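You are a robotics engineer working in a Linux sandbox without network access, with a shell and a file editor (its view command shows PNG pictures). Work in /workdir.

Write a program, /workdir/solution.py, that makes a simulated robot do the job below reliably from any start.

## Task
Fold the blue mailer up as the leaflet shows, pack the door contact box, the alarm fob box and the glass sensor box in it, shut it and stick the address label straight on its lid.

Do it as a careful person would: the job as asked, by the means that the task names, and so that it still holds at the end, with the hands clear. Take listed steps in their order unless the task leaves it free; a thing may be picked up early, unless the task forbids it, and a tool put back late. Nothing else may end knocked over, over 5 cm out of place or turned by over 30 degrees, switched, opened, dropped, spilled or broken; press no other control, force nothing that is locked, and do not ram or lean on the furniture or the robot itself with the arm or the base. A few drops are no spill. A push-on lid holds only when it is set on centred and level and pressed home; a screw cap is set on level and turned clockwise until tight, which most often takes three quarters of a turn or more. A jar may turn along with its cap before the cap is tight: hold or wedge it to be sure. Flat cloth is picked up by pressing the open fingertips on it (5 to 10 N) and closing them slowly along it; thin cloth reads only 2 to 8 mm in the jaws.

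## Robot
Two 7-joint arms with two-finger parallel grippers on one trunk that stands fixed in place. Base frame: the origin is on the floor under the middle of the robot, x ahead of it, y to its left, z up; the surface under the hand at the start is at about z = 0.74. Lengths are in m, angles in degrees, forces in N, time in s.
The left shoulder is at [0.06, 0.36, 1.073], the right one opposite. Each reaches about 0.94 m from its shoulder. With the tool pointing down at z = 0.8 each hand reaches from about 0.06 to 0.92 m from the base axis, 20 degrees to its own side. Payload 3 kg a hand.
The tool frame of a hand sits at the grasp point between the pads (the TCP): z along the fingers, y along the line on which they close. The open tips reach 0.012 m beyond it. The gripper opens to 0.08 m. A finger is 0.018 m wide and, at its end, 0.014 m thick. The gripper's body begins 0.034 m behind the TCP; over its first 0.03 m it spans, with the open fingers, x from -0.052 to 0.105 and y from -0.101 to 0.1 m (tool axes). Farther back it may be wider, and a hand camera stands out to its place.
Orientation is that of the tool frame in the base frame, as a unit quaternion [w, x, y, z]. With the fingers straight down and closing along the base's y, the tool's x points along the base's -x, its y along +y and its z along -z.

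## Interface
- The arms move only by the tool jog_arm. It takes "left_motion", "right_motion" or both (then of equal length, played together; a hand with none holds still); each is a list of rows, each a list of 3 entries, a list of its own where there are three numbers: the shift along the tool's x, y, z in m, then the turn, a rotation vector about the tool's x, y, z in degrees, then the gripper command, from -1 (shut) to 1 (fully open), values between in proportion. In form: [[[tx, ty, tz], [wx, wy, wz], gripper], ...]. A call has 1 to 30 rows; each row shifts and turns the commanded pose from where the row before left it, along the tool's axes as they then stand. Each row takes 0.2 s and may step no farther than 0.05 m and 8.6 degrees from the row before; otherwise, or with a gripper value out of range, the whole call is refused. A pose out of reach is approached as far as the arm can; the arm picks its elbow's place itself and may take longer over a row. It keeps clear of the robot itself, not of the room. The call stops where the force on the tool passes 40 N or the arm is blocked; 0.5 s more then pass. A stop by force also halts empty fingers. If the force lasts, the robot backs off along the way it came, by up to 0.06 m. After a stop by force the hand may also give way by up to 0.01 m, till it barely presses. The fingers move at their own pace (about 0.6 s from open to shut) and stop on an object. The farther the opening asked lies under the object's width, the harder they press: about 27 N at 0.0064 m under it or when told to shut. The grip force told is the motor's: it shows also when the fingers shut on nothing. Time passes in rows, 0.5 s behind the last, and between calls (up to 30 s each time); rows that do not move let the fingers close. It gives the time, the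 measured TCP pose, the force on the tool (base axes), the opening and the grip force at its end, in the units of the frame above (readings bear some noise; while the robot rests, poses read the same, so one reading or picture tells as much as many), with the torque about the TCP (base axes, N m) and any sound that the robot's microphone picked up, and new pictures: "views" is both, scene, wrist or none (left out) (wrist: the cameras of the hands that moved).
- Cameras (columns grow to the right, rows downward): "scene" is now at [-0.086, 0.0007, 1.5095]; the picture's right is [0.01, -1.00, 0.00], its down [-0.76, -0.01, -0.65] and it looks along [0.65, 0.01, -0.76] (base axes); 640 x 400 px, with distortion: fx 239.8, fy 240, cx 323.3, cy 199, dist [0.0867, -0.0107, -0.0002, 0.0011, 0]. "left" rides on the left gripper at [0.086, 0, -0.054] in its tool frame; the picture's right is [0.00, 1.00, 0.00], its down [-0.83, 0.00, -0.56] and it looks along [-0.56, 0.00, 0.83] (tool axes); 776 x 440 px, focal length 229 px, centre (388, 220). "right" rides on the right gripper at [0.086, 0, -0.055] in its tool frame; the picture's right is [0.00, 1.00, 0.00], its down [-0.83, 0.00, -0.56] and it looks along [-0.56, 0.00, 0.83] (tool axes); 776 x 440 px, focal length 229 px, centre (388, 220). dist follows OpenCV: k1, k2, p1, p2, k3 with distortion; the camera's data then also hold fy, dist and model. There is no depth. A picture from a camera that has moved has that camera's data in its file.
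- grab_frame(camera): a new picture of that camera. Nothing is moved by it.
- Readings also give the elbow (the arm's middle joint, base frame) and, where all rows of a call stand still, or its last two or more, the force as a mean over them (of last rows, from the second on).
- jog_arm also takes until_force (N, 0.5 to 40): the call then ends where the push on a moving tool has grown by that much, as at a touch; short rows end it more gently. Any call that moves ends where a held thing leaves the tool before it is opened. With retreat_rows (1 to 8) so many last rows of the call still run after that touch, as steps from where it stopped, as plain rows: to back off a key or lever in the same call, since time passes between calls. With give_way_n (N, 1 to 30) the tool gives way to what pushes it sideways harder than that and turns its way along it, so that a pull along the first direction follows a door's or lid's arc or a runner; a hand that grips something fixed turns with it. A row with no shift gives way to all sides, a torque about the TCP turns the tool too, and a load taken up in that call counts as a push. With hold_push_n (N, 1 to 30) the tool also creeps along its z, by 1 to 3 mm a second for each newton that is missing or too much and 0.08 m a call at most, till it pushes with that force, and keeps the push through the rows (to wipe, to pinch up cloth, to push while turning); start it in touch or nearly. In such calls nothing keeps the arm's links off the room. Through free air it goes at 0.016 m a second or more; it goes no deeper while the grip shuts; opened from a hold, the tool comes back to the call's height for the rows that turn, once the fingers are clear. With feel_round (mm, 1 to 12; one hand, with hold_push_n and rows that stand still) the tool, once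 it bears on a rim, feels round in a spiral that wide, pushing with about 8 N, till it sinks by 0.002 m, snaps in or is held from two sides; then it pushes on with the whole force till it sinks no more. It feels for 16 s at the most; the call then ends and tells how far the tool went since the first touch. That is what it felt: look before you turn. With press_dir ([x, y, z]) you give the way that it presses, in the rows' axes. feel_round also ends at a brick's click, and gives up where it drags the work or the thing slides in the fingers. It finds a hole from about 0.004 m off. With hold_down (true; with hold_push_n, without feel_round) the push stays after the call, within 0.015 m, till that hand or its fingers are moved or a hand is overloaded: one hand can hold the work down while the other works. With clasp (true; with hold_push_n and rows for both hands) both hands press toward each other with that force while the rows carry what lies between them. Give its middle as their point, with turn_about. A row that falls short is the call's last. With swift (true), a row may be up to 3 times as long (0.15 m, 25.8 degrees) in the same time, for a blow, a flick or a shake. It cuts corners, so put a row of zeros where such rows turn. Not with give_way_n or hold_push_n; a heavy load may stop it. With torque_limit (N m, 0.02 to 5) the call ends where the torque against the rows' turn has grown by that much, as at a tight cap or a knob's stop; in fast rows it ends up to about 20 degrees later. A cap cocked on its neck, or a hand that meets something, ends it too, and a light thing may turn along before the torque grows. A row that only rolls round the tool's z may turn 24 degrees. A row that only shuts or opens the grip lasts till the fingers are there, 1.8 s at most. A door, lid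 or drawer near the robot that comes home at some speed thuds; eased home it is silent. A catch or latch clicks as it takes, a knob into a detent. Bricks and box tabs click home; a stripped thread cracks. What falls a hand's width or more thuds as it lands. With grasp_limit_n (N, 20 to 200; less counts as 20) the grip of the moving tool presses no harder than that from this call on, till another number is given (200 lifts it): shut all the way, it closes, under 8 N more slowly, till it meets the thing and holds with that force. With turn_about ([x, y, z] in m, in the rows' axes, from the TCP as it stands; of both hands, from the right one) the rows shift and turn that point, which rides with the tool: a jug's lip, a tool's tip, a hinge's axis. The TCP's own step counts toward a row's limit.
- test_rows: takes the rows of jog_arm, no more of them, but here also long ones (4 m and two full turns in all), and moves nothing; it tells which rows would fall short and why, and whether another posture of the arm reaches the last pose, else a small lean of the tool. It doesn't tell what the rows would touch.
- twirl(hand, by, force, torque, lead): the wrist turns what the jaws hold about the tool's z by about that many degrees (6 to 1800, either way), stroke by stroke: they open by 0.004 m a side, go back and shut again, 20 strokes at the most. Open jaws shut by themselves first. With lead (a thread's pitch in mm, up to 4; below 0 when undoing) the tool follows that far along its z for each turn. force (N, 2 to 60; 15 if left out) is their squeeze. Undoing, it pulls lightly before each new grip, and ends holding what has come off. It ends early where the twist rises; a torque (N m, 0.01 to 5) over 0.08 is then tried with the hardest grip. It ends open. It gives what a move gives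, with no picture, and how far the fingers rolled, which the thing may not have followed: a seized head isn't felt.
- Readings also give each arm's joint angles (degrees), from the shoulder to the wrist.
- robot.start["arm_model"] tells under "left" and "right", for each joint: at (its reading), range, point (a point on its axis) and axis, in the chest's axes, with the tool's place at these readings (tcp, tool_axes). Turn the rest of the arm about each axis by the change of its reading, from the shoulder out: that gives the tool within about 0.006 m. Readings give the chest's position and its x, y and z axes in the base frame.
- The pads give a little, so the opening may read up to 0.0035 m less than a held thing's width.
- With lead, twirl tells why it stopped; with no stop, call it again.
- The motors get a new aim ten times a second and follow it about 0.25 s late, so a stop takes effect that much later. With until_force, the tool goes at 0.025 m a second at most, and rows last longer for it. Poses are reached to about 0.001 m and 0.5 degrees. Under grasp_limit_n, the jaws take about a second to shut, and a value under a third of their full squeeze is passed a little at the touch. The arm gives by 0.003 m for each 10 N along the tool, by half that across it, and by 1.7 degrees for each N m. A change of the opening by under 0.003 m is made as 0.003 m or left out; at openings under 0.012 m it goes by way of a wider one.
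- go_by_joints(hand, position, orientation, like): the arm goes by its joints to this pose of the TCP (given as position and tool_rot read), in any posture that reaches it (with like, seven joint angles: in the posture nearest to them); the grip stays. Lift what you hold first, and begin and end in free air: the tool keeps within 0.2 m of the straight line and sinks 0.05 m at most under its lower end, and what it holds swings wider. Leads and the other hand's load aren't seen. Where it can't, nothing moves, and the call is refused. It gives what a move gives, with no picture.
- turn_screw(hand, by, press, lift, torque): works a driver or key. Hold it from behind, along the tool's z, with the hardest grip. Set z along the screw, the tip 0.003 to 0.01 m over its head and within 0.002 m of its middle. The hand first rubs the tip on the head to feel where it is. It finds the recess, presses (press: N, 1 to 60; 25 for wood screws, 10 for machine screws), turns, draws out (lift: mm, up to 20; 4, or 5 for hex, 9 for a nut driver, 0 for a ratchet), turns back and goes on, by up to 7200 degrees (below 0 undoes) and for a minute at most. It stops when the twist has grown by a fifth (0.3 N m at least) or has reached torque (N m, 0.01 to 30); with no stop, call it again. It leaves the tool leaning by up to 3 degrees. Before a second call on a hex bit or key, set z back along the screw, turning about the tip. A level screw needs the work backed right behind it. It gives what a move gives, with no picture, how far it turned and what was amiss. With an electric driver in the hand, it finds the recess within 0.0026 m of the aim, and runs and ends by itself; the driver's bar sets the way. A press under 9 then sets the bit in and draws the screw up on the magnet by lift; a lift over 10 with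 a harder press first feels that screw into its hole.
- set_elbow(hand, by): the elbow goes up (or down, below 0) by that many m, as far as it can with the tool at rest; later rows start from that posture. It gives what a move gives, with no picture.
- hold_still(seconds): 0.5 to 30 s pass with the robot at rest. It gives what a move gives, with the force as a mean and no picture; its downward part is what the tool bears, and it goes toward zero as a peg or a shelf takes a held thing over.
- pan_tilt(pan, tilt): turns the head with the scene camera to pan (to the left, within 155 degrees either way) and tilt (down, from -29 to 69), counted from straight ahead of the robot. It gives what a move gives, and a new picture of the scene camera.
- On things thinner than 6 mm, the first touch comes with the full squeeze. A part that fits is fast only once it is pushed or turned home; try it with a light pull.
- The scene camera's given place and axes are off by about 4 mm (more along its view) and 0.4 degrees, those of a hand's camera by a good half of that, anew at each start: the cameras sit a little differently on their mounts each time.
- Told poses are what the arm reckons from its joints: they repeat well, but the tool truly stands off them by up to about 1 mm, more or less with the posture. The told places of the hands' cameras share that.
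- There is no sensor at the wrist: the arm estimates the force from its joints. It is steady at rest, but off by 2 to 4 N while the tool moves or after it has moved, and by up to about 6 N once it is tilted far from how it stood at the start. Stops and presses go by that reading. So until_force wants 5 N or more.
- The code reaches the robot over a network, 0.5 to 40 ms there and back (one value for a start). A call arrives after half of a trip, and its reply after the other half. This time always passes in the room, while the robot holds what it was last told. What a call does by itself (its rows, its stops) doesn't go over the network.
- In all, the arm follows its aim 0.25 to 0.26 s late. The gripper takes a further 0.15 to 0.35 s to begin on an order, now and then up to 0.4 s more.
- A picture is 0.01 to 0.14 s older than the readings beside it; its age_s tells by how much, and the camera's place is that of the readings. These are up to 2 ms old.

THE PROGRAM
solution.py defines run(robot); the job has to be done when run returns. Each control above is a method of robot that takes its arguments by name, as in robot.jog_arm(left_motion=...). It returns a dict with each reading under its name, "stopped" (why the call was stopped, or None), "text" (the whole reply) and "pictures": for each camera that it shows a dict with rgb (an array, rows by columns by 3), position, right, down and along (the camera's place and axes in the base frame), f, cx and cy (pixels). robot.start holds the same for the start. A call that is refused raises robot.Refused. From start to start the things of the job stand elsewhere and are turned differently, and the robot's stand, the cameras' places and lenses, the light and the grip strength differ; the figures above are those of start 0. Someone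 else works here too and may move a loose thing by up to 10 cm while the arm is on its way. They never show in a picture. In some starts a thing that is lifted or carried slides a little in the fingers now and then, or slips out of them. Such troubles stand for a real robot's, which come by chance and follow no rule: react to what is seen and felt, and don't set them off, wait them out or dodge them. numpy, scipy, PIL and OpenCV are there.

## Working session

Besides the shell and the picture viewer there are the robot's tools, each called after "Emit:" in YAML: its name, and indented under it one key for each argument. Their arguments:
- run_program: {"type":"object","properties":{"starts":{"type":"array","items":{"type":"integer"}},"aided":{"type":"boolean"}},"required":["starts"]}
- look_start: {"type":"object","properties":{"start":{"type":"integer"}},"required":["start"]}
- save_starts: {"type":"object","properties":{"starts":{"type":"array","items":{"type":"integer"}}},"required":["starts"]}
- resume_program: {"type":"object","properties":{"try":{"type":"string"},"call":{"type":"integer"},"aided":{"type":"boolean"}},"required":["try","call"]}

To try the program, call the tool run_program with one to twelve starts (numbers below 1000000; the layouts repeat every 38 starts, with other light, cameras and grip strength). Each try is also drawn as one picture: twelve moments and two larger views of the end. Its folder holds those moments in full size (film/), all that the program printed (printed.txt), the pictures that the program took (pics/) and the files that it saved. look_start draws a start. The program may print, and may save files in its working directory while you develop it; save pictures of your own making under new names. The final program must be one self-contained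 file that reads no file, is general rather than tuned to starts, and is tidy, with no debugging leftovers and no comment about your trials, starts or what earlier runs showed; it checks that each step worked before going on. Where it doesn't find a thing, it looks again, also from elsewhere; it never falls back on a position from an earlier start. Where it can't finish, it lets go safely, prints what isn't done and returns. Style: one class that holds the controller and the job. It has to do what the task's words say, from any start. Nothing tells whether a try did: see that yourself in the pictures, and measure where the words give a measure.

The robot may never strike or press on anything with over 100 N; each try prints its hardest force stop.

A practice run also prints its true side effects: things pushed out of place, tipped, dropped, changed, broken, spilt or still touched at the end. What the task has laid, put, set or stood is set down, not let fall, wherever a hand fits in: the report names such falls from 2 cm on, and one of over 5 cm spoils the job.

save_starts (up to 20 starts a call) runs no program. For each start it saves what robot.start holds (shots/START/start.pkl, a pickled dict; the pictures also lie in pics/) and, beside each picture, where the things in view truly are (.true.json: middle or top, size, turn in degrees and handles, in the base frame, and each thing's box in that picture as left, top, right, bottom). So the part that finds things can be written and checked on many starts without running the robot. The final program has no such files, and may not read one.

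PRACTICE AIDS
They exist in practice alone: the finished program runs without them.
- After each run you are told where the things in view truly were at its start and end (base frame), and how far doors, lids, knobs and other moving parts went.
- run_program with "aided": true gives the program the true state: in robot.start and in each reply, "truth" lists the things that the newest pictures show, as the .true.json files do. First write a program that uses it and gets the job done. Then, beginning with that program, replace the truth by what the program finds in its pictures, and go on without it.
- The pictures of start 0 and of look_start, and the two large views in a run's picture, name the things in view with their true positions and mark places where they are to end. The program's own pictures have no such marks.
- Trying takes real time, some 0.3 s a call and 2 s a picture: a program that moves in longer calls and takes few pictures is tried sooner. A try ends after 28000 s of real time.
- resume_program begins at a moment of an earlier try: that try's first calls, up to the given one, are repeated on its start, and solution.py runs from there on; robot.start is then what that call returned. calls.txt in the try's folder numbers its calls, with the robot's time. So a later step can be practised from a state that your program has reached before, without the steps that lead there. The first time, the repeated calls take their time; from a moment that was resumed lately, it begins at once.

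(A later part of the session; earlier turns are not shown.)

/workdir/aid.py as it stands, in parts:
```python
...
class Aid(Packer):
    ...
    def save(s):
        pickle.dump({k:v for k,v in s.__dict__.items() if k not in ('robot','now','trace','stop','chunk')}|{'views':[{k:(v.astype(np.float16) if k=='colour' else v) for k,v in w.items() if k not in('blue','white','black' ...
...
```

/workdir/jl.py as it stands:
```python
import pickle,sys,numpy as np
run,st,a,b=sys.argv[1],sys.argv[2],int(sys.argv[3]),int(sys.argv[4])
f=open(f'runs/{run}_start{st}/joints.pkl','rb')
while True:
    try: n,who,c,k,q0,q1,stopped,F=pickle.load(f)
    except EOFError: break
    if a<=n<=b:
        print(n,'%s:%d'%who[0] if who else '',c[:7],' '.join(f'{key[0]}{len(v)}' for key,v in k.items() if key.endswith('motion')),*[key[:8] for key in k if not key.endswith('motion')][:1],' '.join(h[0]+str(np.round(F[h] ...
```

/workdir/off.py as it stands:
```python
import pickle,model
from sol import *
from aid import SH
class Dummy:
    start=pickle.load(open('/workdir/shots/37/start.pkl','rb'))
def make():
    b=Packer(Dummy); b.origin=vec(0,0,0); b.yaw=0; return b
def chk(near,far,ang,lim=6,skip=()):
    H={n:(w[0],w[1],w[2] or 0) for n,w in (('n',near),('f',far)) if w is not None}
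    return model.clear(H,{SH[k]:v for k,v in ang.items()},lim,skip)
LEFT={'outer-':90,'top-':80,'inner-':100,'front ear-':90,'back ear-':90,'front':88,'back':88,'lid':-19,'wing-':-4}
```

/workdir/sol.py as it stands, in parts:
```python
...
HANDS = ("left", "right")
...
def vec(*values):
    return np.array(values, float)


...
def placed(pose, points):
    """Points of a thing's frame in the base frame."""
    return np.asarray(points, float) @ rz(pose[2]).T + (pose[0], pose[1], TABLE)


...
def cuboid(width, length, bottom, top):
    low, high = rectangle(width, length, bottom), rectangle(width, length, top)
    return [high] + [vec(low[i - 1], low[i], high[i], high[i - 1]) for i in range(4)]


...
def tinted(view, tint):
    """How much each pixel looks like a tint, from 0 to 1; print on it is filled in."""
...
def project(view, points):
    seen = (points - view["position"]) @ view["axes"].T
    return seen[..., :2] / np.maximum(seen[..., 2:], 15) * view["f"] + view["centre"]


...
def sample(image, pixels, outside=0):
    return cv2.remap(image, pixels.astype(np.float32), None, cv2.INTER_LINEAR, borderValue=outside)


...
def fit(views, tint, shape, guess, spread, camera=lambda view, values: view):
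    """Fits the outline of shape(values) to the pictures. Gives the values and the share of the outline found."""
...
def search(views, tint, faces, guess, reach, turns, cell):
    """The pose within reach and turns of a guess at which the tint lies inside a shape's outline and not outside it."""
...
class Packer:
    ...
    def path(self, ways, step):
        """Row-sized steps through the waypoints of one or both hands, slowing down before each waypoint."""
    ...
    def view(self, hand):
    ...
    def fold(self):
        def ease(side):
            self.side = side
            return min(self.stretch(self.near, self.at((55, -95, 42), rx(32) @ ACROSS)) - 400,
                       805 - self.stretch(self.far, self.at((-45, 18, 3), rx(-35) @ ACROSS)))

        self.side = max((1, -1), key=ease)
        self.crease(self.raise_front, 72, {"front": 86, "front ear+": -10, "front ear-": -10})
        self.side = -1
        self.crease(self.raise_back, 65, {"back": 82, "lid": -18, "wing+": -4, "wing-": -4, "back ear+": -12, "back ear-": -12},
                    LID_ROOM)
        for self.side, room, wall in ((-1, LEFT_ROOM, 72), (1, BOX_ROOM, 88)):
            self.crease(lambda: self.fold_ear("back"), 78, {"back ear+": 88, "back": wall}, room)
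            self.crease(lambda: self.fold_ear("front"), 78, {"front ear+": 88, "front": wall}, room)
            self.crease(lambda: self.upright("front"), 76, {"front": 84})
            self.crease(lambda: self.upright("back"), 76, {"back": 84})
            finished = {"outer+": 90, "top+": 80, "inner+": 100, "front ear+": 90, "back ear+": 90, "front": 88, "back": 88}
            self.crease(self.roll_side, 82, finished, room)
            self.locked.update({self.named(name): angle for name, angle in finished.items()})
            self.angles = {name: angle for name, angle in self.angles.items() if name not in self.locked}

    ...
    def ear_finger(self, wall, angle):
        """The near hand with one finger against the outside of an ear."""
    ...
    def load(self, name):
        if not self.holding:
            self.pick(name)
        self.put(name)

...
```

```bash
cd /workdir; cat > t23.py <<'E'
from off import *
b=make(); b.frame=vec(0,0,0)
def W(w): return (w[0]-vec(0,0,740),w[1],w[2])
def line(w,ang,depths=(60,45,30,15,0)):
    best={}
    for d in depths:
        for it in chk(W((w[0]-d*w[1][:,2],w[1],w[2])),None,ang,14).split(', '):
            if it and 'tab' not in it and '/Ro' not in it and '/0' not in it:
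                k,v=it.split(); k=k[2:].replace('fin','tip').replace('root','tip'); best[k]=min(best.get(k,99),int(v))
    return best
for B,E in ((86,-26),(81,-18),(73,-25),(89,-25)):
  for a in (-30,-40,-50,-60):
    b.locked={'back':88} if B==89 else {}
    print('back',B,E,a,line(b.ear_finger('back',a),{'front':85,'front ear+':-12,'back':B,'lid':-19,'wing+':-4,'back ear+':E}))
b.locked={}
for F,E in ((86,-14),(73,-14)):
  for a in (-30,-45,-60):
    print('front',F,E,a,line(b.ear_finger('front',a),{'front':F,'front ear+':E,'back':73,'lid':-19,'wing+':-4,'back ear+':90}))
E
python3 t23.py
```

```text
back 86 -26 -30 {'body/Rw': 7, 'tip-/Rb': 1, 'rear/Rw': 10, 'cam/Ri': 11}
back 86 -26 -40 {'body/Rw': 3, 'tip-/Rb': 6, 'rear/Rw': 3, 'cam/Ri': 10, 'wrist/Rw': 11}
back 86 -26 -50 {'body/Rw': -2, 'rear/Rw': -2, 'tip-/Rb': 11, 'body/Rb': 13, 'cam/Ri': 9, 'wrist/Rw': 4}
back 86 -26 -60 {'body/Rw': -8, 'rear/Rw': -4, 'wrist/Rw': -2, 'body/Rb': 8, 'cam/Ri': 9}
back 81 -18 -30 {'body/Rw': 6, 'tip-/Rb': 3, 'cam/Ri': 11}
back 81 -18 -40 {'body/Rw': 2, 'tip-/Rb': 9, 'rear/Rw': 12, 'cam/Ri': 10}
back 81 -18 -50 {'body/Rw': -4, 'rear/Rw': 6, 'body/Rb': 12, 'cam/Ri': 9, 'wrist/Rw': 11}
back 81 -18 -60 {'body/Rw': -9, 'tip-/Rw': 12, 'rear/Rw': 3, 'body/Rb': 7, 'cam/Ri': 9, 'wrist/Rw': 6}
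back 73 -25 -30 {'body/Rw': 2, 'tip-/Rb': -6, 'cam/Ri': 11}
back 73 -25 -40 {'body/Rw': -2, 'tip-/Rb': -3, 'cam/Ri': 10}
back 73 -25 -50 {'body/Rw': -8, 'tip-/Rw': 10, 'tip-/Rb': 2, 'cam/Ri': 9}
back 73 -25 -60 {'body/Rw': -13, 'tip-/Rw': 4, 'tip-/Rb': 6, 'body/Rb': 13, 'cam/Ri': 9}
back 89 -25 -30 {'body/Rw': 6, 'tip-/Rb': 1, 'rear/Rw': 9}
back 89 -25 -40 {'body/Rw': 1, 'rear/Rw': 2, 'tip-/Rb': 7, 'cam/Ri': 14, 'wrist/Rw': 11}
back 89 -25 -50 {'body/Rw': -5, 'rear/Rw': -2, 'tip-/Rb': 12, 'cam/Ri': 14, 'wrist/Rw': 5}
back 89 -25 -60 {'body/Rw': -10, 'rear/Rw': -5, 'body/Rb': 10, 'cam/Ri': 14, 'wrist/Rw': 1}
front 86 -14 -30 {'tip+/Rf': 10, 'tip-/Rf': 8, 'body/F': 8, 'body/Rf': -1}
front 86 -14 -45 {'body/Rf': -1, 'body/F': 11, 'rear/Rf': 10}
front 86 -14 -60 {'body/Rf': 2, 'body/F': 14, 'rear/Rf': 6}
front 73 -14 -30 {'tip+/Rf': -3, 'tip-/Rf': -3, 'body/F': 10, 'body/Rf': 3}
front 73 -14 -45 {'tip+/Rf': 6, 'tip-/Rf': 4, 'body/F': 5, 'body/Rf': -1}
front 73 -14 -60 {'tip+/Rf': 11, 'tip-/Rf': 8, 'body/Rf': -5, 'body/F': 1, 'rear/Rf': 11}
```

```bash
cd /workdir; ls runs/071_start52/film; python3 - <<'E'
from PIL import Image
import glob
F=sorted(glob.glob('runs/071_start52/film/*.png'))
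ims=[Image.open(f) for f in F]; print(ims[0].size)
W=Image.new('RGB',(1280,800))
for i,k in enumerate((2,3,4,5)): W.paste(ims[k].resize((640,400)),((i%2)*640,(i//2)*400))
W.save('m0.png')
E
python3 jl.py 071 52 6 16 q
```

```text
00_0s.png
01_6s.png
02_19s.png
03_24s.png
04_38s.png
05_46s.png
06_61s.png
07_68s.png
08_83s.png
09_89s.png
10_102s.png
11_102s.png
(640, 400)
7 pin:538 jog_arm r27 l[1,0,0] r[0,1,0]  l[20,-1,1,126,31,50,-88] r[41,60,-18,71,14,86,-10]
8 pin:540 jog_arm r4 l[1,0,0] r[0,2,1]  l[20,-1,1,126,31,50,-88] r[41,61,-18,71,14,86,-10]
9 pin:542 jog_arm r6 hold_pus l[1,0,0] r[0,1,26]  l[20,-1,1,126,31,50,-88] r[41,61,-18,72,14,85,-10]
11 peel:772 jog_arm l24 l[0,0,0] r[0,2,26]  l[23,-1,5,131,27,42,-75] r[41,61,-18,72,14,85,-10]
12 back_off:563 jog_arm l3 grasp_li l[-1,1,1] r[0,2,26]  l[23,-1,5,131,27,42,-75] r[41,61,-18,72,14,85,-10]
13 back_off:564 jog_arm l6 l[1,-1,0] r[0,1,26]  l[21,-8,3,129,24,51,-73] r[41,61,-18,72,14,85,-10]
14 park:526 jog_arm l7 l[1,0,0] r[0,2,26]  l[20,0,1,126,31,50,-87] r[41,61,-18,72,14,85,-10]
15 unpin:551 jog_arm r4 l[2,0,0] r[2,3,-2]  l[20,0,1,126,31,50,-87] r[41,59,-18,73,13,86,-9]
16 unpin:552 jog_arm r13 l[1,-1,0] r[1,2,-1]  l[20,0,1,126,31,50,-87] r[34,52,-21,63,8,102,-15]
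```

View /workdir/m0.png

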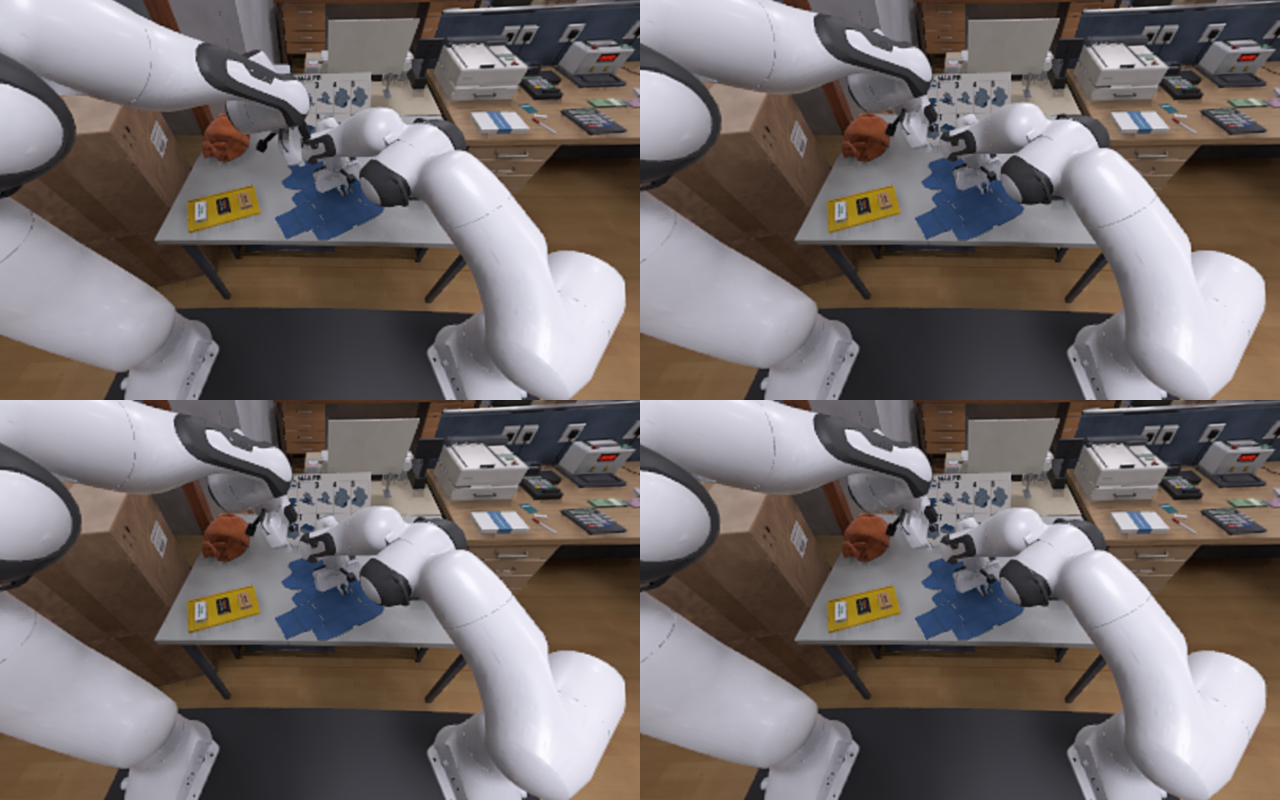

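```bash
cd /workdir; ls runs/071_start50/pics | grep png | tr '\n' ' '; grep -n "grab" runs/071_start50/calls.txt | sed -n '60,75p' | cut -c1-120; python3 - <<'E'
import json,glob
for f in sorted(glob.glob('runs/071_start50/pics/*left.json')):
    j=json.load(open(f)); p=j.get('position')
    if p and p[2]<1.0: print(f,p)
E
```

```text
000_left.png 000_right.png 000_scene.png 002_left.png 003_right.png 006_left.png 007_right.png 012_left.png 038_left.png 039_right.png 049_left.png 050_right.png 056_left.png 110_left.png 121_left.png 130_left.png 131_right.png 136_left.png 146_left.png 152_left.png 158_left.png 202_left.png 213_left.png 214_right.png 218_right.png 228_right.png 237_right.png 277_left.png 278_right.png 286_left.png 287_right.png 291_right.png 332_left.png 333_right.png 334_left.png 335_right.png 337_left.png 339_left.png 341_left.png 343_left.png 345_left.png 347_left.png 349_left.png 351_left.png 353_left.png 355_left.png 356_right.png 358_left.png 361_left.png 363_left.png 365_left.png 367_left.png 369_left.png 371_left.png 373_left.png 375_left.png 377_left.png 378_right.png 380_left.png 382_left.png 384_left.png 386_left.png 388_left.png 390_left.png 392_left.png 395_left.png 397_left.png 399_left.png 400_right.png 402_left.png 404_left.png 406_left.png 408_left.png 410_left.png 412_left.png 414_left.png 416_left.png 418_left.png 420_left.png 421_right.png 340:340 801.0 s grab_frame
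342:342 803.4 s grab_frame
344:344 805.8 s grab_frame
346:346 808.2 s grab_frame
348:348 810.6 s grab_frame
350:350 814.1 s grab_frame
351:351 814.2 s grab_frame
353:353 817.7 s grab_frame
355:355 820.2 s grab_frame
357:357 822.6 s grab_frame
359:359 825.0 s grab_frame
361:361 827.5 s grab_frame
363:363 829.9 s grab_frame
365:365 832.3 s grab_frame
367:367 834.7 s grab_frame
369:369 837.2 s grab_frame
runs/071_start50/pics/339_left.json [0.4717, 0.3043, 0.9267]
runs/071_start50/pics/343_left.json [0.472, 0.3061, 0.9259]
runs/071_start50/pics/347_left.json [0.4722, 0.3062, 0.9266]
runs/071_start50/pics/351_left.json [0.472, 0.3061, 0.926]
runs/071_start50/pics/361_left.json [0.4712, 0.3046, 0.9258]
runs/071_start50/pics/365_left.json [0.4705, 0.3068, 0.9257]
runs/071_start50/pics/369_left.json [0.47, 0.3067, 0.9256]
runs/071_start50/pics/373_left.json [0.4697, 0.3059, 0.9258]
runs/071_start50/pics/382_left.json [0.4724, 0.3063, 0.926]
runs/071_start50/pics/386_left.json [0.4725, 0.3077, 0.9256]
runs/071_start50/pics/390_left.json [0.4718, 0.3079, 0.9252]
runs/071_start50/pics/395_left.json [0.4719, 0.3074, 0.9256]
runs/071_start50/pics/404_left.json [0.4724, 0.3058, 0.926]
runs/071_start50/pics/408_left.json [0.472, 0.306, 0.9263]
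runs/071_start50/pics/412_left.json [0.4718, 0.3063, 0.9259]
runs/071_start50/pics/416_left.json [0.472, 0.3063, 0.9263]
```

```bash
cd /workdir; cat > pv.py <<'E'
"""Views from saved pictures."""
import json,sol
from sol import *
from PIL import Image
class Rob:
    class Refused(Exception): pass
def load(path,gap=80):
    j=json.load(open(path+'.json')); hand=path.split('_')[-1]
    j['rgb']=np.array(Image.open(path+'.png').convert('RGB'))
    A=vec(j['right'],j['down'],j['along']); C=vec((0,1,0),(-.829,0,-.559),(-.559,0,.829)); R=A.T@C
    u,_,v=np.linalg.svd(R); R=u@v; p=vec(*j['position'])-R@vec(.086,0,-.054)
    q=np.roll(Rotation.from_matrix(R).as_quat(),1); r=Rob(); r.start={}
    for h in HANDS: r.start.update({h+'_position':p if h==hand else vec(0,0,3),h+'_tool_rot':q,h+'_width':gap/1000})
    r.grab_frame=lambda camera:{'text':'','pictures':{hand:j}}
    return Packer(r).view(hand)
E
python3 - <<'E'
import sys; sys.path.insert(0,'/workdir')
from pv import *
v=load('/workdir/runs/071_start50/pics/339_left'); u=load('/workdir/runs/071_start50/pics/337_left')
faces=cuboid(36,85,4,22)
for w in (u,v):
    r=search([w],'white',faces,vec(514,309,-86),110,40,2.5); print(r,fit([w],'white',lambda x:[placed(x,f) for f in faces],r,(20,20,10)))
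im=np.hstack([np.clip(v['colour']*160,0,255),np.dstack([tinted(v,'white')*255]*3)])
for f in faces: cv2.polylines(im,[np.int32(project(v,placed(r,f))+(776,0))],True,(255,0,0))
Image.fromarray(im.astype(np.uint8)).save('/workdir/m0.png')
E
```

```text
[519.  306.5 -86. ] (array([517.82859024, 306.87004994, -86.36653577]), np.float64(1.0))
[494.  306.5 -81. ] (array([492.94772651, 309.14412771, -85.82148559]), np.float64(0.375))
```

View /workdir/m0.png

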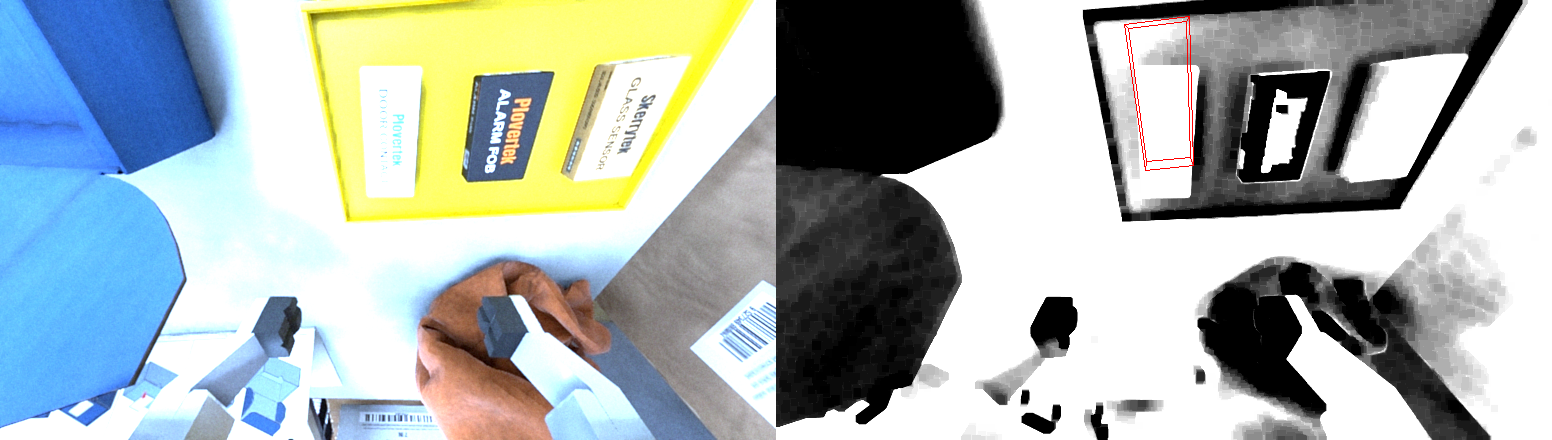

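```bash
cd /workdir; python3 - <<'E'
import sys,glob; sys.path.insert(0,'/workdir')
from pv import *
np.set_printoptions(precision=0,suppress=True)
for st,spot in ((50,(330,-150)),(59,(420,-130)),(49,(470,-200))):
  for hand in HANDS:
    out=[]
    for f in sorted(glob.glob(f'runs/071_start{st}/pics/*_{hand}.png'))[::2]:
        v=load(f[:-4]); rgb=np.array(Image.open(f).convert('RGB')).astype(float)
        scale=rgb[100,100]/np.maximum(v['colour'][100,100],1e-6)
        G=np.stack(np.meshgrid(np.arange(450,700,10),np.arange(-300,400,10),[740]),-1)[:,:,0]
        px=project(v,G); c=sample(rgb.astype(np.float32),px)[sample(v['hidden'],px,1)<.5]; c=c[(c.min(1)>.7*c.max(1))]
        out.append('%d/%d/%d'%(scale[1],np.median(c[:,1]) if len(c) else 0,np.median(rgb[-25:,200:-200,1])))
    print(st,hand,' '.join(out))
E
```

```text
50 left 154/155/122 154/165/117 150/157/112 141/117/114 143/134/122 139/123/111 142/127/116 141/129/110 155/146/117 144/141/110 149/153/97 145/149/98 144/148/97 140/143/93 149/153/100 145/150/96 150/154/100 164/169/111 152/156/102 161/164/108 142/147/88 145/150/98 143/147/95 147/151/98 150/155/101 146/149/92 134/137/89 156/160/105 151/155/101 150/155/101
50 right 161/108/109 159/157/141 153/147/132 146/129/130 147/123/128 146/142/132 149/126/135 144/124/130 147/128/134 152/134/138
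59 left 150/161/109 142/143/102 149/150/108 153/153/110 142/143/107 144/122/107 141/119/107 150/129/114 152/141/109 141/127/99 153/157/100 142/134/99 146/136/100 135/140/90 144/135/101 143/133/96 143/130/100 142/129/98 153/135/106 143/151/95 160/163/105 159/163/106
59 right 158/164/108 152/164/127 156/168/131 135/138/112 136/133/117 139/135/117 138/133/118 144/140/123 138/141/117 136/137/116 131/133/117 132/134/116 141/137/121 136/134/115 168/172/117 148/141/130 168/171/115 159/161/102 157/170/133 167/167/113 163/166/115 151/154/104 176/178/116 145/156/123
49 left 194/195/119 181/181/146 171/157/141 165/164/141 167/160/141 157/149/132 169/159/142 173/179/132 170/159/131 179/167/135 169/171/129 166/152/138 162/163/125 171/170/132 165/156/127 162/161/118 181/181/132
49 right 179/180/114 158/182/132 159/180/125 138/136/107 143/142/112 169/173/138 161/162/130 149/151/121 161/164/131 146/146/119 156/166/126 159/168/127 157/167/126
```

```bash
cd /workdir; cat > t24.py <<'E'
import sys,glob; sys.path.insert(0,'/workdir')
from pv import *
np.set_printoptions(precision=2,suppress=True)
R=[]
for f in sorted(glob.glob('runs/07[01]_start*/pics/*_left.png')+glob.glob('runs/07[01]_start*/pics/*_right.png')):
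    j=json.load(open(f[:-4]+'.json'))
    if j['position'][2]>1.0: continue
    v=load(f[:-4]); rgb=np.array(Image.open(f).convert('RGB')).astype(np.float32)
    scale=rgb.sum((0,1))/v['colour'].sum((0,1))
    G=np.stack(np.meshgrid(np.arange(440,720,6),np.arange(-450,450,6),[740]),-1)[:,:,0]
    px=project(v,G); c=sample(rgb,px)[sample(v['hidden'],px,1)<.5]; c=c[(c.min(1)>.7*c.max(1))]
    print(f[5:-4],scale.round(),np.percentile(c[:,1],[50,75]),np.median(rgb[-25:,200:-200],(0,1)))
E
python3 t24.py | awk 'NR<5 || NR>16'
```

```text
071_start49/pics/273_left [174. 170. 171.] [161.47 165.14] [137. 131. 129.]
071_start49/pics/292_left [167. 163. 163.] [152.76 155.01] [145. 135. 124.]
071_start49/pics/311_left [170. 166. 166.] [157.3  159.45] [150. 138. 128.]
071_start50/pics/339_left [86. 67. 56.] [131.65 145.4 ] [109.  79.  83.]
071_start50/pics/408_left [84. 65. 55.] [130.31 144.19] [108.  77.  81.]
071_start50/pics/412_left [82. 63. 53.] [123.02 136.79] [103.   72.5  76. ]
071_start50/pics/416_left [82. 63. 53.] [121.   133.91] [100.  71.  74.]
071_start55/pics/276_left [137. 146. 152.] [137.68 144.84] [108. 112. 116.]
071_start55/pics/294_left [131. 139. 145.] [123.18 132.37] [101. 102.  99.]
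071_start55/pics/308_left [150. 159. 165.] [140.88 152.12] [116. 116. 113.]
071_start55/pics/326_left [150. 159. 165.] [144.72 156.02] [124. 123. 116.]
071_start59/pics/340_left [135. 135. 134.] [131.84 147.56] [95. 88. 85.]
071_start59/pics/358_left [147. 147. 147.] [137.85 151.67] [108. 100.  93.]
071_start59/pics/369_left [142. 142. 142.] [134.64 151.81] [103.  95.  90.]
071_start59/pics/387_left [144. 144. 144.] [133.45 142.38] [104.  96.  89.]
071_start59/pics/471_right [144. 148. 147.] [157.84 162.74] [129. 127. 125.]
071_start59/pics/477_right [144. 148. 145.] [140.77 160.82] [132.  130.5 129. ]
```

```bash
cd /workdir; ls shots | wc -l; ls shots/37 shots/37/pics; cat > t25.py <<'E'
import sys,glob; sys.path.insert(0,'/workdir')
from pv import *
np.set_printoptions(precision=2,suppress=True)
R=[]
for f in sorted(glob.glob('shots/*/pics/*_left.png')+glob.glob('shots/*/pics/*_right.png')+glob.glob('runs/07[01]_start*/pics/*_left.png')[::3]+glob.glob('runs/07[01]_start*/pics/*_right.png')[::3]):
    v=load(f[:-4]); rgb=np.array(Image.open(f).convert('RGB')).astype(np.float32)
    scale=rgb.sum((0,1))/v['colour'].sum((0,1))
    G=np.stack(np.meshgrid(np.arange(400,720,6),np.arange(-500,500,6),[740]),-1)[:,:,0]
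    px=project(v,G); c=sample(rgb,px)[sample(v['hidden'],px,1)<.5]; n=len(c); c=c[(c.min(1)>.72*c.max(1))&(c.max(1)>70)]
    m=np.median(c,0); R.append((m.min()/m.max(),len(c)/n,len(c),m[1]/scale[1],np.abs(m/m[1]-scale/scale[1]).max(),f))
A=np.array([r[:5] for r in R]); print(len(A)); print(np.percentile(A,[0,2,10,50,90,98,100],axis=0))
for k in (0,1,3): print([(r[5][-28:],round(r[k],2)) for r in sorted(R,key=lambda r:r[k])[:3]])
E
python3 t25.py
```

```text
38
shots/37:
pics
start.pkl

shots/37/pics:
000_left.json
000_left.png
000_left.true.json
000_right.json
000_right.png
000_right.true.json
000_scene.json
000_scene.png
000_scene.true.json
212
[[   0.84    0.      8.      0.71    0.  ]
 [   0.85    0.05  268.66    0.76    0.  ]
 [   0.88    0.33 1756.      0.92    0.  ]
 [   0.94    0.46 2950.      1.      0.01]
 [   0.98    0.64 4880.6     1.07    0.03]
 [   1.      0.82 6138.18    1.99    0.29]
 [   1.      0.89 7146.      2.04    0.34]]
[('shots/16/pics/000_right.png', np.float32(0.84)), ('1_start50/pics/039_right.png', np.float32(0.84)), ('0_start50/pics/051_right.png', np.float32(0.85))]
[('0_start50/pics/000_right.png', 0.0), ('1_start50/pics/000_right.png', 0.0), ('1_start50/pics/218_right.png', 0.03)]
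[('0_start50/pics/000_right.png', np.float32(0.71)), ('1_start50/pics/000_right.png', np.float32(0.71)), ('71_start49/pics/120_left.png', np.float32(0.73))]
```

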